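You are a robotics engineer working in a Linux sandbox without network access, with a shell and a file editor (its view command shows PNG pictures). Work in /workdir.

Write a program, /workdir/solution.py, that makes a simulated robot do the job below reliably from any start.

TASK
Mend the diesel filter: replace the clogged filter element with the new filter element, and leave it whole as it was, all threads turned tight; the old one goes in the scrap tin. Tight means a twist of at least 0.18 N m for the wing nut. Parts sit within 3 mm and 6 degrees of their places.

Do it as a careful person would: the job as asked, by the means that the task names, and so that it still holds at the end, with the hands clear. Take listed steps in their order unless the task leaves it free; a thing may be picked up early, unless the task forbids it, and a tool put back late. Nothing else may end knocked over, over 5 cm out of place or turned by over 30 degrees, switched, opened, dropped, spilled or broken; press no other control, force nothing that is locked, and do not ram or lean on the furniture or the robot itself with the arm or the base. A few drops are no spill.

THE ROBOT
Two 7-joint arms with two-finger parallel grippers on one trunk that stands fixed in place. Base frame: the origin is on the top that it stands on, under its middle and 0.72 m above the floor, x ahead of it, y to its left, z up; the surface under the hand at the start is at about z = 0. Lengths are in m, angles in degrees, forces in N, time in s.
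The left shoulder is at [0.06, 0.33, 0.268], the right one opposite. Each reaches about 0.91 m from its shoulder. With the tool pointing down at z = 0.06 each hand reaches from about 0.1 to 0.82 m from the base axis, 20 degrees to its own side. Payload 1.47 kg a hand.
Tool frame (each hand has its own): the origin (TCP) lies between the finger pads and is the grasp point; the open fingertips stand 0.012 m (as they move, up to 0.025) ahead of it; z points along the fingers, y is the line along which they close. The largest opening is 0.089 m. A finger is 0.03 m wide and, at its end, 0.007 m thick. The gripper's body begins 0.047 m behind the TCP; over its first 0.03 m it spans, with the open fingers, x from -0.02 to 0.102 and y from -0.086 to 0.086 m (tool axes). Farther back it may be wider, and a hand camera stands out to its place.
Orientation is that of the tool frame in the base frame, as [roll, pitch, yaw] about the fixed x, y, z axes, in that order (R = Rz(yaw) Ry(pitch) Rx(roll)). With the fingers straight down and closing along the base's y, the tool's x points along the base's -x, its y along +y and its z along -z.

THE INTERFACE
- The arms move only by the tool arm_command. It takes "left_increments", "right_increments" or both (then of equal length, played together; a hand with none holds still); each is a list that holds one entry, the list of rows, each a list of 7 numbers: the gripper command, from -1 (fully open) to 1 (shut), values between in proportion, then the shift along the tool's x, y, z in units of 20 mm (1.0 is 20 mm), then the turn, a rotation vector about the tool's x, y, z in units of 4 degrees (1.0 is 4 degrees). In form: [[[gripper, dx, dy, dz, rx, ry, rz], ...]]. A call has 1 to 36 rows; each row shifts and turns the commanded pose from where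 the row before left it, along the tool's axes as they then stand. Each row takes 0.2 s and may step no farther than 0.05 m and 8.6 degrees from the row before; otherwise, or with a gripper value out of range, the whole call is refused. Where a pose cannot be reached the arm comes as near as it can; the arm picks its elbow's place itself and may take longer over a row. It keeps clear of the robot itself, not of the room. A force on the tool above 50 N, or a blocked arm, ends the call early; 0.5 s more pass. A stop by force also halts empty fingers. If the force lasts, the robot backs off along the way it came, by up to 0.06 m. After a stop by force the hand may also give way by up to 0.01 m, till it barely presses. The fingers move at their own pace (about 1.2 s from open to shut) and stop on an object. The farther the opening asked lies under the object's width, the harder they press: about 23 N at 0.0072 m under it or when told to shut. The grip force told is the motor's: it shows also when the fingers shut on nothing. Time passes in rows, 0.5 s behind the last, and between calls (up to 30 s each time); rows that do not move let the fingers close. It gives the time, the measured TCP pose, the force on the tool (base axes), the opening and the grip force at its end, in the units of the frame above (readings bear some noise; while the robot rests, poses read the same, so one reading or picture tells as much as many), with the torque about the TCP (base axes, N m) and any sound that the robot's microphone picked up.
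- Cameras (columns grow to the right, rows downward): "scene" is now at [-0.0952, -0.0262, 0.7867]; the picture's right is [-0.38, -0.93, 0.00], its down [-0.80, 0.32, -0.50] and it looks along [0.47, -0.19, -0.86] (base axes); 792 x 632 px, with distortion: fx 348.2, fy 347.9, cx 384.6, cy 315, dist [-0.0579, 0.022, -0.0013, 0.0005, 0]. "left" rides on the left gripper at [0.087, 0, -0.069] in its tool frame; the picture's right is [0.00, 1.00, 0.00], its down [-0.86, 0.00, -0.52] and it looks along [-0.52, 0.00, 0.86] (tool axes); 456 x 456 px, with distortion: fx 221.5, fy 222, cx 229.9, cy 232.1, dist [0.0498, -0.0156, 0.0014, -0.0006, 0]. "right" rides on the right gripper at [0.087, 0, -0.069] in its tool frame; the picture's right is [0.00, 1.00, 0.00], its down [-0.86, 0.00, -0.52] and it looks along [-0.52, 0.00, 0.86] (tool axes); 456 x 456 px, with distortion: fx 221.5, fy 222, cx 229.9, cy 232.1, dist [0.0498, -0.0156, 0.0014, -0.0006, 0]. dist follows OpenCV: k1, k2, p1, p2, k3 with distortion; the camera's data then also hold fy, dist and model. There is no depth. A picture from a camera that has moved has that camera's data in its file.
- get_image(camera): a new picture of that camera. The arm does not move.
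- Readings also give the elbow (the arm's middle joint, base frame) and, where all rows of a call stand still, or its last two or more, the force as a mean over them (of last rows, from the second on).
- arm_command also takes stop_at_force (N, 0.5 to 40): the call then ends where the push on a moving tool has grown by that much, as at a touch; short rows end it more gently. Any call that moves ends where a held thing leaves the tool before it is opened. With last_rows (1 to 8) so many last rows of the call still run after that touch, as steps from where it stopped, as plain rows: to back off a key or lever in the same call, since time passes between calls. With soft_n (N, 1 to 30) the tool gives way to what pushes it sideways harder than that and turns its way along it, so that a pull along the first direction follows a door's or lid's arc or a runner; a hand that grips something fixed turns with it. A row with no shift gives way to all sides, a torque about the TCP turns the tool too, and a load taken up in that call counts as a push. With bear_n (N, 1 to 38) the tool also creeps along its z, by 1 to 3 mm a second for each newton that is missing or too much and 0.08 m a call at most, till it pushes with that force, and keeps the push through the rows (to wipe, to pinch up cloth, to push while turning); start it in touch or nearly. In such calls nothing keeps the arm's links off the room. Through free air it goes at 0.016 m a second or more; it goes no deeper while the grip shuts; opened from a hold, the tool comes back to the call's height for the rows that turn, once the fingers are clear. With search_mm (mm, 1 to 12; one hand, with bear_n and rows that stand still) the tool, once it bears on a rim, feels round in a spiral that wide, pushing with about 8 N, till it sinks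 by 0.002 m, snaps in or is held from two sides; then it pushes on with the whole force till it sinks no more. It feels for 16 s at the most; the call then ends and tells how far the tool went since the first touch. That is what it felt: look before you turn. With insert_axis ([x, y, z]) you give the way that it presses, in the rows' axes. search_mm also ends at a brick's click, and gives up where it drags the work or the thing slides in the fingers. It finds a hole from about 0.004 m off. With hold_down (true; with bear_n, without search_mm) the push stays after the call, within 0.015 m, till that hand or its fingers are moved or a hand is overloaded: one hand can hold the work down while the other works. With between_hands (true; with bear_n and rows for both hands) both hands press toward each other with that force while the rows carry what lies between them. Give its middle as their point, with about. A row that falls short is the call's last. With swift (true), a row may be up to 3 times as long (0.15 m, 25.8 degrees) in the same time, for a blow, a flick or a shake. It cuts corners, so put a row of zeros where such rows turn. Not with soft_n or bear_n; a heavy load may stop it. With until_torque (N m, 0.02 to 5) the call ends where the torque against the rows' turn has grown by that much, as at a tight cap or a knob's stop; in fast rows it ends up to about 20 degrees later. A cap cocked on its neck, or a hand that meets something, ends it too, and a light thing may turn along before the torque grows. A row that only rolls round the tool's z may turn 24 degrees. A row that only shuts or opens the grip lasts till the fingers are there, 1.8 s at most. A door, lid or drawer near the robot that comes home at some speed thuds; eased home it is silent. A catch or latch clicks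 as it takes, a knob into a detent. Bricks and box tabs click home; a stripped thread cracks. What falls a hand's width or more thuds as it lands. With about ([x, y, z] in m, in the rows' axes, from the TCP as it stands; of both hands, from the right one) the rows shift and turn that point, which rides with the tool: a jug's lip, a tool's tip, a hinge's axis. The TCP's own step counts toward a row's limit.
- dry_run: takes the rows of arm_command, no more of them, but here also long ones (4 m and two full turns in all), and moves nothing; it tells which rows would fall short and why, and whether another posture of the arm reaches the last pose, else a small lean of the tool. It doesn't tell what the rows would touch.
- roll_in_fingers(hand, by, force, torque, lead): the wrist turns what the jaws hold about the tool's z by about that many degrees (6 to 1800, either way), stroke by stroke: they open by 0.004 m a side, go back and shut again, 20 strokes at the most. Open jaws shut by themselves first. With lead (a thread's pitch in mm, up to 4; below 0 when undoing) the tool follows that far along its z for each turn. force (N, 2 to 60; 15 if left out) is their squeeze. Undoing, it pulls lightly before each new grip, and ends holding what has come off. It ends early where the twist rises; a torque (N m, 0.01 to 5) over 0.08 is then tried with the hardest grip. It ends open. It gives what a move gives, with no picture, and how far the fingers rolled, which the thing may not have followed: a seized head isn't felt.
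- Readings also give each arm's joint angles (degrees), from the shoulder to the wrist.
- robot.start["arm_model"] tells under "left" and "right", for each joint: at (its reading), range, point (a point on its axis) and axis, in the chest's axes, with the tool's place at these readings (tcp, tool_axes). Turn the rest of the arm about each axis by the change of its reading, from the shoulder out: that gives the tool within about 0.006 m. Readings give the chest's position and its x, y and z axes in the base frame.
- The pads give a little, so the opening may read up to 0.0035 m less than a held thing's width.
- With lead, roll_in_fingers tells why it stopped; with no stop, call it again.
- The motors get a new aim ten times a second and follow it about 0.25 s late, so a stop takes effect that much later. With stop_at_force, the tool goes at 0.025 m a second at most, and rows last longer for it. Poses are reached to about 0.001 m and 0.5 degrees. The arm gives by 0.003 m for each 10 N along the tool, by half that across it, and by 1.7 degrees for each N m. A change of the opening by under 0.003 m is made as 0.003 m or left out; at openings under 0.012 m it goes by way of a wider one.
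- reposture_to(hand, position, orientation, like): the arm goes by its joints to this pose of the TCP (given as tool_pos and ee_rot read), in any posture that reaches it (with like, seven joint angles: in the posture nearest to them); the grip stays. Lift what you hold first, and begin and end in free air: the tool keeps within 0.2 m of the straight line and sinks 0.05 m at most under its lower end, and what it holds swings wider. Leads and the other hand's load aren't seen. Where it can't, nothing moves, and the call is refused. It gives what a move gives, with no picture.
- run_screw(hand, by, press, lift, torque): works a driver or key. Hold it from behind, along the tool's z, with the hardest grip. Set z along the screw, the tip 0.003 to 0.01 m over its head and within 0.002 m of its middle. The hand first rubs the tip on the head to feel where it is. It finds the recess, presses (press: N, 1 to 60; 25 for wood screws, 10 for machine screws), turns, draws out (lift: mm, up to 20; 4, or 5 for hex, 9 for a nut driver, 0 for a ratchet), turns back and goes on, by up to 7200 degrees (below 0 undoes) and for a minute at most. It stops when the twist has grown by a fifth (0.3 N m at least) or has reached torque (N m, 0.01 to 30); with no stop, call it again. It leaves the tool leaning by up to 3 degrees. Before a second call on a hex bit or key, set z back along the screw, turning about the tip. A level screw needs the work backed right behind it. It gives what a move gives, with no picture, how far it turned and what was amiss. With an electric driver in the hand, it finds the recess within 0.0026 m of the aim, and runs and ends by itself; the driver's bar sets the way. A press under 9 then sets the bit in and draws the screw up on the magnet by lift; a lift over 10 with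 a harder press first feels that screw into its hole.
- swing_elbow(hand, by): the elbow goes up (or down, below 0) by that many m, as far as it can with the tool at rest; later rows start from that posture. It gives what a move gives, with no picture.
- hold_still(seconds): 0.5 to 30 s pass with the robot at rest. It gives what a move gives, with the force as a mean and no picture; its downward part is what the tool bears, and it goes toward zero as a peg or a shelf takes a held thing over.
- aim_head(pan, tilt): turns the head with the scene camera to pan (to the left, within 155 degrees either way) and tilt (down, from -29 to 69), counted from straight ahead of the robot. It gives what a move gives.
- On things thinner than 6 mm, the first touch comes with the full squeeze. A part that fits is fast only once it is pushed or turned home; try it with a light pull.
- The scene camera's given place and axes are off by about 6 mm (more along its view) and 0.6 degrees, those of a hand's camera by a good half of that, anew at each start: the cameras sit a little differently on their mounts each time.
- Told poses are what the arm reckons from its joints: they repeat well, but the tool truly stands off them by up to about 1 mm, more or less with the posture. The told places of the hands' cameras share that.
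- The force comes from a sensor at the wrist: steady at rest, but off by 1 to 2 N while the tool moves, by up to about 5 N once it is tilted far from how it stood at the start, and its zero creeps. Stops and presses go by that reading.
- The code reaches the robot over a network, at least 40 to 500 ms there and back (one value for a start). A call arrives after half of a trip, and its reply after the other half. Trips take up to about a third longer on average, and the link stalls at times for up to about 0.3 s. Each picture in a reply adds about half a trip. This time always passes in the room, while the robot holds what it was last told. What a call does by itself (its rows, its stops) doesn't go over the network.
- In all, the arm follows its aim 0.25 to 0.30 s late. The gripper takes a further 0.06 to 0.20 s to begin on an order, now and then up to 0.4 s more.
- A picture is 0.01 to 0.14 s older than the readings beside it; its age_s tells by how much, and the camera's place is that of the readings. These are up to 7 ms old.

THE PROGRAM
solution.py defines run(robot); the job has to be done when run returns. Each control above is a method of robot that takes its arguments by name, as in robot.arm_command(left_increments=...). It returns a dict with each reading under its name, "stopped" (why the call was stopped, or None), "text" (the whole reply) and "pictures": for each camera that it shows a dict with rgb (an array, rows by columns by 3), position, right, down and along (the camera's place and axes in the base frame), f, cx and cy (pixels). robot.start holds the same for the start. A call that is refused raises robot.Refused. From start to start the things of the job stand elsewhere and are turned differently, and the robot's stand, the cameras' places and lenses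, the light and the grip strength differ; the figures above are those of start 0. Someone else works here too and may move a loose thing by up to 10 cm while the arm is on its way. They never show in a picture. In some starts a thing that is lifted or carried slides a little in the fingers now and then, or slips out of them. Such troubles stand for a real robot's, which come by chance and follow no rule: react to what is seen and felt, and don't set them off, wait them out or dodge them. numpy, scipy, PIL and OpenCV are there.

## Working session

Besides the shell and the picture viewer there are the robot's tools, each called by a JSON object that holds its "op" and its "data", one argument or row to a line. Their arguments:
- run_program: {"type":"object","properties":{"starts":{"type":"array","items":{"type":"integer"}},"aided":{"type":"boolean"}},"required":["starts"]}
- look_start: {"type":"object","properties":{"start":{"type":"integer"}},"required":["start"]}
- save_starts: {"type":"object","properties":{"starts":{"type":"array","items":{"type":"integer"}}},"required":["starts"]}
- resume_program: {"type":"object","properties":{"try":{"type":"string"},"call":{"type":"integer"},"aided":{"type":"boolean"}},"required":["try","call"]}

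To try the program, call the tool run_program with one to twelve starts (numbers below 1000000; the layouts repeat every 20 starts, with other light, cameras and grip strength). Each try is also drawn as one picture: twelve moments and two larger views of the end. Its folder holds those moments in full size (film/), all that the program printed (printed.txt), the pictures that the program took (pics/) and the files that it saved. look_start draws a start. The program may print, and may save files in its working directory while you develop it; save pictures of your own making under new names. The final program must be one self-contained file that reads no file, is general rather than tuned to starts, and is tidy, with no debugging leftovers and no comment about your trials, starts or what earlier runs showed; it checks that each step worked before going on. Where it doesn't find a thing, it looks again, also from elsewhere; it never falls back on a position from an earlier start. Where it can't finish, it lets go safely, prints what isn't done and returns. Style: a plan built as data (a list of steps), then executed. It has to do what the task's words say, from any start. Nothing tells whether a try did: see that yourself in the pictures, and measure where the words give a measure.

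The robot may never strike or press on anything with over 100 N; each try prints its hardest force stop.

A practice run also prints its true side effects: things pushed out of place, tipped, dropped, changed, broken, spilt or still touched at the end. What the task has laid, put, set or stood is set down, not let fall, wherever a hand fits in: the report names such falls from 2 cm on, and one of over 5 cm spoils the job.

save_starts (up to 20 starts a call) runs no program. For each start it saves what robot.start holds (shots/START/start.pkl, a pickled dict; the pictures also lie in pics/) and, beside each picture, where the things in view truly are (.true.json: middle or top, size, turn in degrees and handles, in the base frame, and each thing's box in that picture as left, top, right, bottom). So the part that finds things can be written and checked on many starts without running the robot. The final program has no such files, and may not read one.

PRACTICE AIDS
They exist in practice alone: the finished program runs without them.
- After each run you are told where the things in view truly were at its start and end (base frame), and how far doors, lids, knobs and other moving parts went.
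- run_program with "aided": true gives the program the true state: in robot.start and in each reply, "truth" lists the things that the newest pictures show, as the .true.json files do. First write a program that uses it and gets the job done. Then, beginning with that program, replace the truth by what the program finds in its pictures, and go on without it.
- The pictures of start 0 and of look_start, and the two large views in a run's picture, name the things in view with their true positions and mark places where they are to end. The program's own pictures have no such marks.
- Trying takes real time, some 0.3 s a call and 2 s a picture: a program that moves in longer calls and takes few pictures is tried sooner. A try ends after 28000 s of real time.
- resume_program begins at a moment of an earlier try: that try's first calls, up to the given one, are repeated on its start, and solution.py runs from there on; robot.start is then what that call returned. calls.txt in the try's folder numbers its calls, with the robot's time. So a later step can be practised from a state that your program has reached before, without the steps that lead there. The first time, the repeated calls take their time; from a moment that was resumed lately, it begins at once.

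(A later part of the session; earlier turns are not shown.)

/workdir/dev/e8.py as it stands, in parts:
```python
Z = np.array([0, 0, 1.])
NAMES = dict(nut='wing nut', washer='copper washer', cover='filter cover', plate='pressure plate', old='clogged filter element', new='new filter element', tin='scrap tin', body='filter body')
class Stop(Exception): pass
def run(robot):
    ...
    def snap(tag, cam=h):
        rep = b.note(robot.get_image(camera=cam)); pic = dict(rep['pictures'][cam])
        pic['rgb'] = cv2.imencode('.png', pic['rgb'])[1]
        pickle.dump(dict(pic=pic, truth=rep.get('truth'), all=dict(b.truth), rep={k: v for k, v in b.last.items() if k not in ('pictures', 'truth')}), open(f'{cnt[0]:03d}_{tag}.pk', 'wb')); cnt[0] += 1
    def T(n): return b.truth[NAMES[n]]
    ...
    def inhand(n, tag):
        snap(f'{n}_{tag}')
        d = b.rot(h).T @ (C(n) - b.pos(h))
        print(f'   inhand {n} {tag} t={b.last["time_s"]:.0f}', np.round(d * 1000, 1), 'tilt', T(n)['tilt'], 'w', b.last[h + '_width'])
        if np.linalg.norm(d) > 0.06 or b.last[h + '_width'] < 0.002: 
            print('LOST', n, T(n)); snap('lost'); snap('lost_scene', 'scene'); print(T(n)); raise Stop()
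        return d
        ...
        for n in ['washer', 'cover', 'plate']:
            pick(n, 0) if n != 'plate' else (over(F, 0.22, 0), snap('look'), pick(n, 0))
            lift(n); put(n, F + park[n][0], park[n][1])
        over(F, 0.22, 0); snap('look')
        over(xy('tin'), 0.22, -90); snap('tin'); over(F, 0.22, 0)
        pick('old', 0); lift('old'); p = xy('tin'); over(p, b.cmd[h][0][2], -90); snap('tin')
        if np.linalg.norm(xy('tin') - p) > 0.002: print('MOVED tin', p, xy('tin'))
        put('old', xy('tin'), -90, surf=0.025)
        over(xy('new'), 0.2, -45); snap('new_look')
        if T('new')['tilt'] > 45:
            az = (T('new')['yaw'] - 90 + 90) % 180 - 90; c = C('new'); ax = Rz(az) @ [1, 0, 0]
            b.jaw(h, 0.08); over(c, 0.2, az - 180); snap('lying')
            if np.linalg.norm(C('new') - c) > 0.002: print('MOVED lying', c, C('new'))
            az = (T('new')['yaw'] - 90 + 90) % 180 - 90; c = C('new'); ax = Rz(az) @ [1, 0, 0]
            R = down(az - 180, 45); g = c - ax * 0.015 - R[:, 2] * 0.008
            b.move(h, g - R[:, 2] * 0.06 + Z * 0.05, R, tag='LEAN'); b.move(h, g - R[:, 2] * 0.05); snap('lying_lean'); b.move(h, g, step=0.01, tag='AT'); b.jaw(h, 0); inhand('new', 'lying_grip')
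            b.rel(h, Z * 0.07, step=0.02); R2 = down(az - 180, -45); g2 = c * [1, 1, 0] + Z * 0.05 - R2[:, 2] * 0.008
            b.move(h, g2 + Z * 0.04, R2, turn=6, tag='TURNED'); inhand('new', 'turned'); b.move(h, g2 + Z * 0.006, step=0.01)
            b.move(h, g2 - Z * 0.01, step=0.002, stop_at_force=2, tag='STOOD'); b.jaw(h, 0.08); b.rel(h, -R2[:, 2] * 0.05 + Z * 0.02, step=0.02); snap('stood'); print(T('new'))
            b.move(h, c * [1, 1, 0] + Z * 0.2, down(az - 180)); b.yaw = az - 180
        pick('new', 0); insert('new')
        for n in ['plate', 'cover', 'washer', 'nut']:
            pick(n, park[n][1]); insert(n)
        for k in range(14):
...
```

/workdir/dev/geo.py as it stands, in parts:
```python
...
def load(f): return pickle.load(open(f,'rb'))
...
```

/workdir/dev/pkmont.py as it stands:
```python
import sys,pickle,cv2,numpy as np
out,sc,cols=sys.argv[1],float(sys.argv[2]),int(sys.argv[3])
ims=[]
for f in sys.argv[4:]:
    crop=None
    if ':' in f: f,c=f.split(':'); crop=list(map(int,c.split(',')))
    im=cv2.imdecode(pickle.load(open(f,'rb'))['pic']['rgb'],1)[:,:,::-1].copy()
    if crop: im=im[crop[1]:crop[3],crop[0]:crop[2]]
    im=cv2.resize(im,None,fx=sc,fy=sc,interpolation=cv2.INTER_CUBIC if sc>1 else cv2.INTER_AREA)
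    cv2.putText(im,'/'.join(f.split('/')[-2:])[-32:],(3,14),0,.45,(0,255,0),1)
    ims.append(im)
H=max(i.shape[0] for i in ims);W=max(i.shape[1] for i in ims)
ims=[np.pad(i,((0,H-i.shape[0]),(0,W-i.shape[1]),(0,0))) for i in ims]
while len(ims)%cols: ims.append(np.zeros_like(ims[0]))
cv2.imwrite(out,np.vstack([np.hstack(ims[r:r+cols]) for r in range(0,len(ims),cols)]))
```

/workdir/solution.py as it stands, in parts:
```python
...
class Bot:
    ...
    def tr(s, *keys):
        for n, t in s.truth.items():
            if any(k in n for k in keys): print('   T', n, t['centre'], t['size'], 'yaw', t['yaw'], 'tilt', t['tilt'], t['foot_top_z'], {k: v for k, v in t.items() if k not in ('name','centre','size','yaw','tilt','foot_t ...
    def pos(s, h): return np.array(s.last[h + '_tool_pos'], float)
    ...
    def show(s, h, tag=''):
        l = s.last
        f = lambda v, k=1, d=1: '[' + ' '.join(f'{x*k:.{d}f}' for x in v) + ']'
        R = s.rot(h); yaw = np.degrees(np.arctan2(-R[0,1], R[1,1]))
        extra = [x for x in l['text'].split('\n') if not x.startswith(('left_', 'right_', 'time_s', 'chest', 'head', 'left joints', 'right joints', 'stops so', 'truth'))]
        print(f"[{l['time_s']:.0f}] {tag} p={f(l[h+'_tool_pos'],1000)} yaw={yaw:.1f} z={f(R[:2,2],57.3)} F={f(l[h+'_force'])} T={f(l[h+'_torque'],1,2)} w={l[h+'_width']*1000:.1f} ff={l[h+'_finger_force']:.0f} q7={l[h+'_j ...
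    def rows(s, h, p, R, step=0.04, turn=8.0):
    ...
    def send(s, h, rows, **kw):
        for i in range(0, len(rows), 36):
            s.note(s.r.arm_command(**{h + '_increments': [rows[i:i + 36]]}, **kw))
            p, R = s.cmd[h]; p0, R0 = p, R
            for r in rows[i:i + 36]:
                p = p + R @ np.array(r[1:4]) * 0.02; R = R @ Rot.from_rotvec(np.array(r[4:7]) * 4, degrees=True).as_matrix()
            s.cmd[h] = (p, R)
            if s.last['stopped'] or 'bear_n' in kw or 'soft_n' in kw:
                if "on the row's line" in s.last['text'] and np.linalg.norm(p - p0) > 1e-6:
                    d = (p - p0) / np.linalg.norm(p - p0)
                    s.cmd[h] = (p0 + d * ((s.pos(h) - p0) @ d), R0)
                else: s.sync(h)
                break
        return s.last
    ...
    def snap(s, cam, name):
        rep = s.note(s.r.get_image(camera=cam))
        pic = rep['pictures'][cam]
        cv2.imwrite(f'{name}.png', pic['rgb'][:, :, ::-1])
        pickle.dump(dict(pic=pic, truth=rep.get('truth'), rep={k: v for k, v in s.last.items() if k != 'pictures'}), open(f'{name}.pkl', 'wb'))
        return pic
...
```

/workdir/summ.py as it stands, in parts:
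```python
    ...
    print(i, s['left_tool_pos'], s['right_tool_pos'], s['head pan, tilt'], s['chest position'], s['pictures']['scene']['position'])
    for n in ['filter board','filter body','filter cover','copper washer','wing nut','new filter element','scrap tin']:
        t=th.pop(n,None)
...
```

```bash
cd /workdir; python3 - <<'E'
import pickle,glob,json,numpy as np
from scipy.spatial.transform import Rotation as Rot
for r in ['010_start2','010_start1']:
  for f in sorted(glob.glob(f'runs/{r}/*.pk'))[:22]:
    d=pickle.load(open(f,'rb')); s=d['rep']; p=d['pic']
    if 'scene' in f: continue
    R=Rot.from_euler('xyz',s['right_ee_rot'],degrees=True).as_matrix()
    m=R.T@(p['position']-s['right_tool_pos'])
    print(f[-22:],s['right_tool_pos'],s['right_ee_rot'],np.round(m*1000,1),np.round(R.T@p['along'],4),np.round(R.T@p['right'],4),round(s['right_width'],3))
E
```

```text
_start2/000_survey0.pk [0.3595, -0.0293, 0.3603] [-179.9, 0.0, -180.0] [ 86.   -0.  -70.3] [-0.517 -0.     0.856] [1.e-04 1.e+00 1.e-04] 0.089
_start2/001_survey1.pk [0.4301, -0.0589, 0.2997] [-180.0, -0.2, 180.0] [ 86.5   0.1 -70.4] [-5.180e-01 -7.000e-04  8.554e-01] [-2.e-04  1.e+00  7.e-04] 0.089
_start2/002_survey2.pk [0.2698, -0.0592, 0.3] [179.8, 0.0, 90.0] [ 87.1   0.3 -70.6] [-5.171e-01  4.000e-04  8.559e-01] [2.2e-03 1.0e+00 8.0e-04] 0.089
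/010_start2/004_cal.pk [0.3504, 0.0418, 0.2195] [-179.9, 0.1, 90.2] [ 86.6   0.4 -70.4] [-5.177e-01  5.000e-04  8.556e-01] [1.e-03 1.e+00 1.e-04] 0.089
/010_start2/005_cal.pk [0.3499, 0.0411, 0.2196] [179.9, 0.0, 0.0] [ 87.1   0.2 -70.5] [-0.5179  0.      0.8554] [1.3e-03 1.0e+00 7.0e-04] 0.089
/010_start2/006_cal.pk [0.35, 0.0409, 0.2203] [-180.0, 0.0, -85.2] [ 86.8  -0.6 -70.6] [-0.5172  0.0012  0.8559] [ 2.1e-03  1.0e+00 -2.0e-04] 0.089
/010_start2/007_cal.pk [0.3497, 0.0406, 0.2806] [-179.8, 0.0, 0.2] [ 87.3  -0.2 -70.6] [-5.17e-01  8.00e-04  8.56e-01] [ 8.e-04  1.e+00 -5.e-04] 0.089
/010_start2/008_cal.pk [0.3501, 0.041, 0.2805] [180.0, -0.2, -179.9] [ 86.3   0.3 -70.4] [-5.172e-01 -4.000e-04  8.559e-01] [-2.e-04  1.e+00  4.e-04] 0.089
/010_start2/009_cal.pk [0.3497, 0.0412, 0.2207] [-179.9, -0.2, 179.9] [ 86.2  -0.2 -70.3] [-5.167e-01  7.000e-04  8.562e-01] [ 8.e-04  1.e+00 -1.e-04] 0.089
/010_start2/010_cal.pk [0.3502, 0.0414, 0.2004] [-179.9, 0.1, 90.1] [ 86.9   0.5 -70.9] [-5.166e-01  6.000e-04  8.562e-01] [1.6e-03 1.0e+00 4.0e-04] 0.089
art2/011_nut_lifted.pk [0.3497, 0.0414, 0.205] [179.8, 0.1, 179.9] [ 86.2  -0.  -70.7] [-0.5167  0.0011  0.8562] [ 3.0e-04  1.0e+00 -1.2e-03] 0.004
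_start2/012_nut_low.pk [0.2498, 0.1014, 0.062] [180.0, -0.1, -180.0] [ 86.2  -0.2 -70.5] [-0.5164 -0.0009  0.8564] [-0.      1.      0.0011] 0.004
_start2/013_nut_put.pk [0.2495, 0.1007, 0.0882] [180.0, -0.1, 179.9] [ 86.2   0.  -70.5] [-0.5171  0.0014  0.8559] [ 1.4e-03  1.0e+00 -8.0e-04] 0.02
t2/014_washer_hover.pk [0.3494, 0.041, 0.1996] [180.0, -0.1, -180.0] [ 86.   -0.1 -70.8] [-5.171e-01  2.000e-04  8.559e-01] [4.e-04 1.e+00 0.e+00] 0.045
2/015_washer_around.pk [0.3495, 0.0409, 0.1649] [180.0, -0.1, 179.9] [ 86.   -0.  -70.6] [-0.5172  0.001   0.8559] [ 1.4e-03  1.0e+00 -3.0e-04] 0.045
rt2/016_washer_grip.pk [0.3496, 0.041, 0.1652] [180.0, -0.1, 179.9] [ 86.1  -0.2 -70.5] [-0.5176  0.0014  0.8557] [ 1.5e-03  1.0e+00 -7.0e-04] 0.03
2/017_washer_lifted.pk [0.35, 0.0407, 0.1902] [179.9, 0.0, 179.9] [ 86.1   0.1 -71. ] [-0.5164  0.      0.8563] [1.2e-03 1.0e+00 8.0e-04] 0.03
art2/018_washer_low.pk [0.2494, 0.0454, 0.0482] [179.9, 0.0, -180.0] [ 85.9   0.2 -70.7] [-5.162e-01 -2.000e-04  8.565e-01] [2.e-04 1.e+00 2.e-04] 0.03
art2/019_washer_put.pk [0.249, 0.0455, 0.0754] [179.9, 0.0, 179.9] [ 86.3  -0.  -70.6] [-5.169e-01  5.000e-04  8.561e-01] [ 8.e-04  1.e+00 -1.e-04] 0.045
rt2/020_cover_hover.pk [0.3492, 0.0411, 0.1896] [179.9, 0.0, -180.0] [ 86.4   0.1 -70.4] [-5.164e-01 -4.000e-04  8.563e-01] [1.e-04 1.e+00 5.e-04] 0.04
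t2/021_cover_around.pk [0.3489, 0.041, 0.1547] [179.9, 0.0, 179.9] [ 86.1  -0.2 -70.6] [-5.166e-01  6.000e-04  8.562e-01] [1.4e-03 1.0e+00 1.0e-04] 0.04
_start1/000_survey0.pk [0.3601, -0.0303, 0.3596] [179.9, 0.1, 180.0] [ 86.2  -0.6 -71. ] [-0.5167 -0.0013  0.8562] [2.0e-04 1.0e+00 1.5e-03] 0.089
_start1/001_survey1.pk [0.3795, 0.0418, 0.3001] [-180.0, 0.0, 180.0] [ 86.6  -1.2 -70.7] [-5.178e-01  6.000e-04  8.555e-01] [ 0.0012  1.     -0.    ] 0.089
_start1/002_survey2.pk [0.2198, 0.0415, 0.3] [179.8, 0.0, 89.7] [ 86.3  -0.  -70.9] [-5.184e-01  4.000e-04  8.552e-01] [0.0027 1.     0.0012] 0.089
/010_start1/004_cal.pk [0.2999, 0.1416, 0.22] [180.0, 0.1, 89.8] [ 85.3  -0.3 -70.6] [-0.5167  0.0024  0.8561] [ 0.0019  1.     -0.0018] 0.089
/010_start1/005_cal.pk [0.2996, 0.1413, 0.2204] [-179.9, 0.1, 0.0] [ 86.9   0.6 -70.9] [-0.5174  0.0025  0.8557] [ 3.4e-03  1.0e+00 -9.0e-04] 0.089
/010_start1/006_cal.pk [0.2999, 0.1414, 0.2198] [179.8, 0.1, -85.3] [ 87.2  -0.5 -71. ] [-0.5157  0.003   0.8567] [ 4.3e-03  1.0e+00 -9.0e-04] 0.089
/010_start1/007_cal.pk [0.3001, 0.1414, 0.2805] [-179.9, 0.0, -0.2] [ 86.7   0.9 -70.7] [-0.5168  0.0023  0.8561] [ 0.0021  1.     -0.0014] 0.089
/010_start1/008_cal.pk [0.3006, 0.1415, 0.2805] [179.8, 0.2, 179.9] [ 86.7  -0.6 -70.9] [-0.5164 -0.0013  0.8563] [2.0e-04 1.0e+00 1.7e-03] 0.089
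/010_start1/009_cal.pk [0.2997, 0.1415, 0.2209] [180.0, 0.0, 179.8] [ 86.4  -1.  -70.3] [-5.177e-01 -2.000e-04  8.555e-01] [0.0018 1.     0.0013] 0.089
/010_start1/010_cal.pk [0.3004, 0.1414, 0.2001] [-179.7, 0.1, 89.9] [ 86.2  -0.2 -70.9] [-0.5184  0.0021  0.8551] [ 3.5e-03  1.0e+00 -3.0e-04] 0.089
art1/011_nut_lifted.pk [0.2999, 0.1407, 0.2041] [-180.0, 0.2, 179.9] [ 86.4  -0.5 -71.1] [-5.162e-01 -5.000e-04  8.564e-01] [0.002  1.     0.0017] 0.004
_start1/012_nut_low.pk [0.1996, 0.2014, 0.0629] [-180.0, 0.1, 179.9] [ 86.6  -1.1 -70.6] [-0.5171 -0.001   0.8559] [0.0018 1.     0.0023] 0.004
_start1/013_nut_put.pk [0.2002, 0.2009, 0.0881] [-180.0, 0.1, 179.9] [ 87.   -0.5 -70.8] [-5.176e-01 -5.000e-04  8.556e-01] [0.0017 1.     0.0016] 0.02
t1/014_washer_hover.pk [0.3, 0.141, 0.201] [-179.9, 0.1, 179.9] [ 86.7  -0.8 -70.6] [-5.176e-01  6.000e-04  8.557e-01] [1.9e-03 1.0e+00 6.0e-04] 0.045
1/015_washer_around.pk [0.3, 0.1417, 0.165] [-179.9, 0.1, 179.9] [ 86.7  -1.1 -70.8] [-5.179e-01  7.000e-04  8.554e-01] [1.8e-03 1.0e+00 3.0e-04] 0.045
rt1/016_washer_grip.pk [0.3001, 0.1418, 0.1654] [-180.0, 0.2, 179.9] [ 86.7  -1.  -70.8] [-5.167e-01 -6.000e-04  8.562e-01] [0.002  1.     0.0018] 0.03
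1/017_washer_lifted.pk [0.3001, 0.1412, 0.1904] [-180.0, 0.1, 179.9] [ 86.8  -0.6 -70.9] [-5.180e-01 -3.000e-04  8.553e-01] [0.0021 1.     0.0016] 0.03
art1/018_washer_low.pk [0.2003, 0.1459, 0.0482] [-179.9, -0.2, 179.9] [ 86.9  -0.8 -70.6] [-5.177e-01 -5.000e-04  8.556e-01] [0.0011 1.     0.0013] 0.03
art1/019_washer_put.pk [0.1994, 0.1457, 0.0753] [-179.9, -0.1, 179.9] [ 86.3  -0.7 -70.6] [-5.166e-01 -2.000e-04  8.562e-01] [0.0013 1.     0.0011] 0.045
rt1/020_cover_hover.pk [0.2995, 0.1408, 0.1897] [-179.9, -0.1, 179.9] [ 86.4  -0.7 -70.8] [-0.5165 -0.      0.8563] [1.4e-03 1.0e+00 9.0e-04] 0.04
t1/021_cover_around.pk [0.3, 0.1408, 0.154] [-179.9, -0.1, 179.9] [ 86.6  -0.6 -71. ] [-5.165e-01  1.000e-04  8.562e-01] [1.2e-03 1.0e+00 6.0e-04] 0.04
```

```bash
cd /workdir
cat > dev/a1.py <<'E'
import numpy as np, cv2, pickle
from scipy.spatial.transform import Rotation

UP = np.array([0.0, 0.0, 1.0])
def turn_about(axis, degrees): return Rotation.from_euler(axis, degrees, degrees=True).as_matrix()
def attitude(yaw, lean=0.0): return turn_about('z', yaw) @ np.diag([-1.0, 1.0, -1.0]) @ turn_about('y', lean)
def at(xy, z): return np.array([xy[0], xy[1], z], float)
def tip(w): return float(np.interp(w, [0, .03, .04, .05, .06, .075, .089], [.025, .025, .024, .0228, .021, .017, .012]))

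class Hand:
    def __init__(self, robot, side):
        self.robot, self.side, self.reading = robot, side, robot.start
        self.grip, self.yaw, self.lean = -1.0, 0.0, 0.0
        self.settle()
    def read(self, name): return np.array(self.reading[f'{self.side}_{name}'], float)
    pos = property(lambda self: self.read('tool_pos'))
    axes = property(lambda self: Rotation.from_euler('xyz', self.read('ee_rot'), degrees=True).as_matrix())
    width = property(lambda self: float(self.read('width')))
    def settle(self, near=None):
        self.aim, self.aim_axes = self.pos, self.axes
        near = self.yaw if near is None else near
        yaw = np.degrees(np.arctan2(-self.aim_axes[0, 1], self.aim_axes[1, 1]))
        self.yaw = near + (yaw - near + 180) % 360 - 180
        local = attitude(self.yaw).T @ self.aim_axes
        self.lean = np.degrees(np.arctan2(local[0, 2], local[2, 2]))
    def leg(self, start, pos=None, yaw=None, lean=None, step=0.04, turn=8.0):
        p0, yaw0, lean0, grip = start
        p1 = p0 if pos is None else np.asarray(pos, float)
        yaw1, lean1 = yaw0 if yaw is None else yaw, lean0 if lean is None else lean
        n = int(max(1, np.ceil(np.linalg.norm(p1 - p0) / step - 1e-6), np.ceil(np.hypot(yaw1 - yaw0, lean1 - lean0) / turn - 1e-6)))
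        return [(np.round(p0 + (p1 - p0) * s, 4), yaw0 + (yaw1 - yaw0) * s, lean0 + (lean1 - lean0) * s, grip) for s in np.arange(1, n + 1) / n]
    def here(self): return (self.aim, self.yaw, self.lean, self.grip)
    def rows(self, path):
        p, R, rows = self.aim, self.aim_axes, []
        for q, yaw, lean, grip in path:
            S = attitude(yaw, lean)
            rows.append([float(v) for v in np.round([grip, *(R.T @ (q - p) / 0.02), *(Rotation.from_matrix(R.T @ S).as_rotvec(degrees=True) / 4)], 6)])
            p, R = q, S
        return rows
    def play(self, path, **options):
        for i in range(0, len(path), 36):
            part, before = path[i:i + 36], self.aim
            q7 = self.read('joint angles')[6]; yaw0 = self.yaw
            self.reading = self.robot.arm_command(**{self.side + '_increments': [self.rows(part)]}, **options)
            self.aim, self.yaw, self.lean, self.grip = part[-1]
            self.aim_axes = attitude(self.yaw, self.lean)
            text = self.reading['text']
            extra = [x for x in text.split('\n') if not x.startswith(('left_', 'right_', 'time_s', 'chest', 'head', 'left joints', 'right joints', 'stops so', 'truth'))]
            if extra and ('as much as' not in extra[0] or len(extra) > 1) : print(f"  [{self.reading['time_s']:.0f}] TEXT", ' | '.join(extra)[:300], self.pos, self.width)
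            if "on the row's line" in text:
                way = self.aim - before
                self.aim = np.round(before + way * ((self.pos - before) @ way) / max(way @ way, 1e-12), 4)
                return False
            if self.reading['stopped'] or 'out of reach' in text:
                self.settle(yaw0 - (self.read('joint angles')[6] - q7))
                return False
            e = np.linalg.norm(self.pos - self.aim); a = Rotation.from_matrix(self.axes.T @ self.aim_axes).magnitude() * 57.3
            if e > 0.0018 or a > 0.8: print(f"  [{self.reading['time_s']:.0f}] OFF", np.round((self.pos - self.aim) * 1000, 1), round(a, 1), self.read('force'))
        return True
    def move(self, pos=None, yaw=None, lean=None, step=0.04, turn=8.0, **options):
        return self.play(self.leg(self.here(), pos, yaw, lean, step, turn), **options)
    def height(self, z, step=0.03, **options): return self.move(at(self.aim, z), step=step, **options)
    def jaws(self, w): return self.play([(self.aim, self.yaw, self.lean, grip_for(w))])
    def rest(self, t=0.5): self.reading = self.robot.hold_still(seconds=t)
    def can(self, poses):
        path, last = [], self.here()
        for p, yaw, lean in poses:
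            path += self.leg(last, p, yaw, lean, 0.3, 60); last = path[-1]
        r = self.robot.dry_run(**{self.side + '_increments': [self.rows(path)]})
        if 'fall short' in r['text']: print('   dry', r['text'][:200])
        return 'fall short' not in r['text']
def grip_for(w): return float(np.clip(1 - 2 * w / 0.0887, -1, 1))

def hull(w):
    pts = []
    for z in np.arange(tip(w), -0.047, -0.008):
        half = np.interp(-z, [-0.025, 0, 0.047], [w / 2 + 0.008, w / 2 + 0.017, 0.086])
        pts += [(x, s * y, z) for x in (-0.016, 0, 0.016) for s in (-1, 1) for y in (half, (half + w / 2) / 2, w / 2)]
    for z in (-0.047, -0.062, -0.077):
        pts += [(x, y, z) for x in np.linspace(-0.022, 0.102, 8) for y in np.linspace(-0.086, 0.086, 11) if x < 0.04 or abs(y) < 0.06]
    for z in (-0.09, -0.105, -0.12, -0.14, -0.16):
        pts += [(x, y, z) for x in (-0.042, 0, 0.05, 0.1) for y in np.linspace(-0.06, 0.06, 7)]
    return np.array(pts)
def gap(points, things):
    best = np.full(points.shape[:-1], 1.0)
    for c, half, r, yaw, top in things:
        d = np.abs((points[..., :2] - c[:2]) @ turn_about('z', yaw)[:2, :2]) - half
        side = np.linalg.norm(np.maximum(d, 0), axis=-1) + np.minimum(d.max(-1), 0) - r
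        above = points[..., 2] - top
        best = np.minimum(best, np.where((side > 0) & (above > 0), np.hypot(side, above), np.maximum(side, above)))
    return best.min(-1)

NAMES = dict(nut='wing nut', washer='copper washer', cover='filter cover', plate='pressure plate', old='clogged filter element', new='new filter element', tin='scrap tin', body='filter body')
P = dict(nut=(0.02, 0.183, 0.145, 0.025, 0.024), washer=(0.045, 0.1655, 0.14, 0.015, 0.005), cover=(0.04, 0.155, 0.071, 0.04, 0.069), plate=(0.035, 0.134, 0.105, 0.022, 0.014), old=(0.07, 0.11, 0.035, 0.026, 0.07), new=(0.07, 0.11, 0.035, 0.026, 0.07))
class Stop(Exception): pass
class Lost(Exception): pass
def run(robot):
    h = Hand(robot, 'right'); left = Hand(robot, 'left')
    truth = {}; cnt = [0]; held = [None]; parked = {}
    def now(): return f"[{h.reading['time_s']:.0f}]"
    def note(rep):
        for t in rep.get('truth') or []:
            o = truth.get(t['name'])
            if o and t['name'] in NAMES.values() and t['name'] != NAMES.get(held[0]) and (np.linalg.norm(np.array(o['centre']) - t['centre']) > 0.0025 or abs(o['tilt'] - t['tilt']) > 3):
                print(now(), 'MOVED', t['name'], o['centre'], o['yaw'], o['tilt'], '->', t['centre'], t['yaw'], t['tilt'], 'hand', h.pos)
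            truth[t['name']] = t
    note(robot.start)
    def snap(tag, cam='right'):
        rep = robot.get_image(camera=cam); note(rep); pic = dict(rep['pictures'][cam])
        pic['rgb'] = cv2.imencode('.png', pic['rgb'])[1]
        pickle.dump(dict(pic=pic, truth=rep.get('truth'), all=dict(truth), rep={k: v for k, v in h.reading.items() if k not in ('pictures', 'truth')}), open(f'{cnt[0]:03d}_{tag}.pk', 'wb')); cnt[0] += 1
    def T(n): return truth[NAMES[n]]
    def C(n): return np.array(T(n)['centre'])
    def xy(n): return C(n) * [1, 1, 0]
    def things(skip=None):
        F = xy('body'); z2 = np.zeros(2); a = T('body')['yaw']
        out = [(F, np.array([0.07, 0.045]), 0, a, 0.026), (F, np.array([0.06, 0.0]), 0.01, a, 0.06), (F, z2, 0.04, 0, 0.13), (F, z2, 0.025, 0, 0.17)]
        B = np.array(truth['filter board']['centre'])
        out.append((B + [0, -0.33, 0], np.array([0.135, 0.14]), 0, 0, 0.055))
        if skip != 'tin': out.append((C('tin'), np.array([0.055, 0.05]), 0, T('tin')['yaw'], T('tin')['foot_top_z'][1]))
        for n in P:
            if n != skip and NAMES[n] in truth and np.linalg.norm(xy(n) - F) > 0.03: out.append((C(n), z2, P[n][3] + 0.015 * (T(n)['tilt'] > 30), 0, T(n)['foot_top_z'][1]))
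        return out
    def clearance(p, yaw, lean, w, th): return gap(hull(w) @ attitude(yaw, lean).T + np.asarray(p)[..., None, :], th)
    def spots(n, yaws, lean=0, z=None, w=None):
        B = np.array(truth['filter board']['centre']); r = P[n][3]; F = xy('body')
        X, Y = np.meshgrid(np.arange(-0.135 + r + 0.004, 0.135 - r - 0.003, 0.008), np.arange(-0.164 + r + 0.004, 0.164 - r - 0.003, 0.008))
        G = np.stack([X.ravel() + B[0], Y.ravel() + B[1], 0 * X.ravel() + 0.016], -1); th = things(n)
        own = gap(G[:, None, :], th) - r
        for k in ('new', 'tin'):
            if k != n and np.linalg.norm(xy(k) - F) > 0.03: own = np.minimum(own, np.linalg.norm(G - C(k) * [1, 1, 0], axis=1) - r - 0.065)
        out = []
        for yaw in yaws:
            c = clearance(G + UP * ((P[n][1] - P[n][2]) if z is None else z), yaw, lean, w or P[n][0], th)
            s = np.minimum(np.minimum(c, own + 0.006), 0.014) - 0.01 * np.linalg.norm(G - F, axis=1) - abs(yaw - yaws[0]) * 5e-6
            out += [(s[i], G[i] * [1, 1, 0], yaw) for i in np.argsort(-s)[:3]]
        return sorted(out, key=lambda o: -o[0])
    def best_yaw(n, p, yaws, w):
        th = things(n); s = [min(clearance(p, y, 0, w, th), 0.015) - abs(y - yaws[0]) * 1e-5 for y in yaws]
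        if max(s) < 0.004: print('   tight', n, max(s))
        return yaws[int(np.argmax(s))]
    ref = {}
    def inhand(n, tag):
        snap(f'{n}_{tag}')
        d = h.axes.T @ (C(n) - h.pos)
        if 'grip' in tag: ref[n] = (d, T(n)['tilt'])
        if np.linalg.norm(d - ref[n][0]) > 0.0018 or abs(T(n)['tilt'] - ref[n][1]) > 1 or np.linalg.norm(d[:2]) > 0.002: print(now(), f'inhand {n} {tag}', np.round(d * 1000, 1), 'was', np.round(ref[n][0] * 1000, 1), 'tilt', T(n)['tilt'], 'w', h.width, 'F', h.read('force'))
        if np.linalg.norm(d) > 0.06 or h.width < 0.002:
            print(now(), 'LOST', n, tag, h.pos, T(n)); raise Lost()
        return d
    def go(ok, n):
        if not ok and held[0]:
            print(now(), 'STOPPED carrying', n, h.pos, h.width); inhand(n, 'stopped')
    def pick(n, yaw0, zsafe=0.22):
        w, zg, zf = P[n][:3]; h.jaws(w)
        for i in range(4):
            if T(n)['tilt'] > 20: print('TILTED', T(n)); raise Stop()
            p = xy(n); z = T(n)['foot_top_z'][0] + zg - zf; on = np.linalg.norm(p - xy('body')) < 0.01
            if n == 'nut' and not on: yaw = -((-T(n)['yaw']) % 180); yaw = yaw + 180 if yaw < -165 else yaw; yaw = best_yaw(n, at(p, z), [yaw, yaw - 180] if yaw > -80 else [yaw], w)
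            else: yaw = 0 if on else best_yaw(n, at(p, z), [yaw0, 0, -45, -90, -135, -180, -225, -265], w)
            h.move(at(p, zsafe), yaw, 0)
            if not on: snap(n + '_high')
            if np.linalg.norm(xy(n) - p) < 0.002:
                h.height(z + 0.035); snap(n + '_hover')
                if np.linalg.norm(xy(n) - p) < 0.002: break
            h.height(zsafe)
        h.move(at(xy(n), z + 0.01), step=0.01); h.height(z, 0.005, stop_at_force=5); snap(n + '_around')
        h.jaws(0); held[0] = n; inhand(n, 'grip')
    def put(n, p, yaw, surf=0.015):
        w, zg, zf = P[n][:3]; z = surf + zg - zf
        go(h.move(at(p, h.aim[2]), yaw, step=0.03), n); d = inhand(n, 'over'); z += d[2] - ref[n][0][2]
        go(h.height(z + 0.01), n); inhand(n, 'low')
        h.height(z - 0.025, step=0.003, stop_at_force=2); h.jaws(w); h.height(z + 0.035); snap(n + '_put'); held[0] = None; h.height(0.22, 0.04)
    def lift(n):
        w, zg, zf = P[n][:3]; go(h.height(0.153 + 0.015 + zg - zf, 0.02), n); inhand(n, 'lifted')
    def insert(n):
        w, zg, zf = P[n][:3]; zt = 0.153 + zg - zf
        lift(n); go(h.move(at(xy('body'), zt + 0.015), 0, step=0.03), n); d = inhand(n, 'pre'); dz = d[2] - ref[n][0][2]
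        for k in range(7):
            off = 0.0012 * np.array([np.cos(k * 1.047), np.sin(k * 1.047), 0]) * (k > 0)
            q = xy('body') - h.axes @ (d * [1, 1, 0]) * [1, 1, 0] * (np.linalg.norm(d[:2]) > 0.0012) + off
            h.move(at(q, zt + 0.004 + dz), step=0.01)
            h.height(zg - 0.004, step=0.004, stop_at_force=4)
            if h.pos[2] < zg + 0.003 + dz or n == 'nut': break
            print(now(), 'blocked', n, h.pos, h.read('force')); h.height(h.pos[2] + 0.003)
        else: raise Stop()
        inhand(n, 'in')
        if n != 'nut': h.jaws(w); h.height(0.2); snap(n + '_done'); held[0] = None
    def recover(n):
        h.height(0.26); h.rest(1); snap('lost_' + n); h.move(at(xy('body') + [0.08, -0.08, 0], 0.3), 0, 0); snap('lost_' + n); snap('lost_scene', 'scene'); held[0] = None; print(now(), 'LIES', T(n), 'body', C('body'))
    def tries(n, job):
        for k in range(3):
            try: return job()
            except Lost: recover(n)
        raise Stop()
    def erect():
        for i in range(3):
            c = C('new'); az = T('new')['yaw'] % 180 - 90
            h.move(at(c, 0.22), az - 180, 0); snap('lying')
            if np.linalg.norm(C('new') - c) < 0.002: break
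        if T('new')['tilt'] < 45: return
        h.jaws(0.075); ax = turn_about('z', az) @ [1, 0, 0]
        R = attitude(az - 180, 50); g = c - ax * 0.022 - R[:, 2] * 0.004 + UP * 0.002
        h.move(g - R[:, 2] * 0.06 + UP * 0.08, lean=50); h.move(g - R[:, 2] * 0.05); snap('lying_lean'); h.move(g, step=0.005, stop_at_force=5); snap('lying_around'); h.jaws(0); held[0] = 'new'; d = inhand('new', 'lying_grip')
        zc = 0.035 - (attitude(0, -40) @ d)[2]; off = attitude(0, -40) @ d * [1, 1, 0]
        go(h.height(0.16, 0.02), 'new')
        for s, p, yaw in spots('new', [-180, -225, -135, -260, -90], -40, zc, 0.075):
            p = p - turn_about('z', yaw) @ off
            if h.can([(at(p, 0.2), yaw, -40), (at(p, 0.015 + zc), yaw, -40), (at(p, 0.015 + zc) - attitude(yaw, -40)[:, 2] * 0.06, yaw, -40), (at(p, 0.22), yaw, 0)]): break
        print(now(), 'stand at', round(s, 4), p, yaw, zc)
        go(h.move(at(p, 0.2), yaw, -40, step=0.03, turn=6), 'new'); inhand('new', 'turned'); go(h.height(0.015 + zc + 0.008), 'new'); inhand('new', 'standing')
        h.height(zc, step=0.003, stop_at_force=2); h.jaws(0.075); h.move(h.aim - h.aim_axes[:, 2] * 0.05 + UP * 0.015, step=0.02); snap('stood'); held[0] = None; print(T('new'))
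        h.move(at(p, 0.22), lean=0)
    try:
        left.move([0.25, 0.52, 0.42], 0)
        h.move([0.38, -0.02, 0.37], 0); snap('survey0')
        F = xy('body')
        h.move(at(F + [0.1, -0.12, 0], 0.32), 0); snap('survey1')
        h.move(at(F + [-0.03, -0.12, 0], 0.32), -90); snap('survey2')
        for yaw, lean, z, back in [(-180, 0, 0.3, 0), (-180, 0, 0.2, 0), (-90, 0, 0.2, 0), (0, 0, 0.3, 0), (0, -25, 0.215, 0.03), (0, 0, 0.2, 0)]:
            h.move(at(xy('body'), z) - attitude(yaw)[:, 0] * back, yaw, lean); snap('cal')
        F = xy('body')
        h.move(at(F, 0.2), -90); h.jaws(0.012); h.height(0.188, step=0.01); snap('nut_around0')
        h.height(0.175, step=0.001, stop_at_force=2); print(now(), 'hub', h.pos); h.height(h.aim[2] + 0.001); h.jaws(0); held[0] = 'nut'
        h.move(h.aim + UP * 0.0004, 0, turn=10); print(now(), 'first', h.read('torque'), h.read('force'))
        for k in range(13):
            p = h.aim; wide = (p, 0, 0, grip_for(0.058)); back = h.leg(wide, None, -180, turn=23); shut = (p, -180, 0, 1.0)
            h.play([wide] + back + [shut] + h.leg(shut, p + UP * 0.00075, 0, turn=20))
            if k >= 7:
                h.height(h.aim[2] + 0.002, step=0.001); h.rest(); print(now(), 'pull', k, h.read('force'), h.width)
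                if h.read('force')[2] > -2.5: break
                h.height(h.aim[2] - 0.002)
        inhand('nut', 'grip')
        def take(n):
            def job():
                if held[0] != n: pick(n, 0)
                lift(n); s, p, yaw = spots(n, [0, -180, -90, -265])[0]; parked[n] = yaw; print(now(), 'park', n, round(s, 4), np.round(p - xy('body'), 3), yaw); put(n, p, yaw)
            tries(n, job)
        for n in ['nut', 'washer', 'cover', 'plate']:
            take(n); h.move(at(xy('body'), 0.22), 0); snap('look')
        def scrap():
            h.move(at(xy('tin'), 0.25), -90); snap('tin')
            pick('old', 0); lift('old'); p = xy('tin'); yaw = best_yaw('tin', at(p, 0.095), [0, -90, -180], 0.07); go(h.move(at(p, 0.26), yaw), 'old'); snap('tin')
            put('old', xy('tin'), yaw, surf=T('tin')['foot_top_z'][1] - 0.03)
        tries('old', scrap)
        def renew():
            h.move(at(xy('new'), 0.22), -45, 0); snap('new_look')
            if T('new')['tilt'] > 45: erect()
            pick('new', 0); insert('new')
        tries('new', renew)
        for n in ['plate', 'cover', 'washer', 'nut']:
            tries(n, lambda: (pick(n, parked[n]), insert(n)))
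        for k in range(14):
            p = h.aim
            if not h.move(p - UP * 0.00075, -180, turn=15, until_torque=0.1): break
            p = h.aim; wide = (p, -180, 0, grip_for(0.058)); h.play([wide] + h.leg(wide, None, 0, turn=23) + [(p, 0, 0, 1.0)])
        for j in range(20):
            h.move(yaw=h.yaw - 2.5); h.rest()
            if h.read('torque')[2] > 0.26: break
        print(now(), 'tight', k, j, h.yaw, h.read('torque'), h.pos); h.jaws(0.06); h.height(0.2); snap('end'); h.move(at(xy('body'), 0.22), 0); snap('end'); print(T('body'), T('nut'))
    except Stop:
        print('GAVE UP'); h.jaws(0.08); h.height(0.3); snap('end'); snap('end', 'scene')
E
cp dev/a1.py solution.py; python3 -c "
import solution as s, numpy as np
print(s.hull(0.05).shape)"
```

```text
(518, 3)
```

```bash
cd /workdir; python3 - <<'E'
s=open('dev/a1.py').read()
s=s.replace("""        p, R, rows = self.aim, self.aim_axes, []
        for q, yaw, lean, grip in path:
            S = attitude(yaw, lean)
""","""        p, R, rows, turned = self.aim, self.aim_axes, [], (self.yaw, self.lean)
        for q, yaw, lean, grip in path:
            S = R if (yaw, lean) == turned and np.array_equal(p, q) else attitude(yaw, lean)
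            turned = (yaw, lean)
""").replace("""            p, R = q, S
        return rows""","""            p, R = q, S
        return rows, R""").replace("""            self.reading = self.robot.arm_command(**{self.side + '_increments': [self.rows(part)]}, **options)
""","""            rows, self.aim_axes = self.rows(part)
            self.reading = self.robot.arm_command(**{self.side + '_increments': [rows]}, **options)
""").replace("""            self.aim_axes = attitude(self.yaw, self.lean)
            text""","""            text""").replace("[self.rows(path)]","[self.rows(path)[0]]")
open('dev/a1.py','w').write(s)
E
cp dev/a1.py solution.py; python3 -m pyflakes solution.py 2>/dev/null; python3 -c "import solution"
```

```text
(no output)
```

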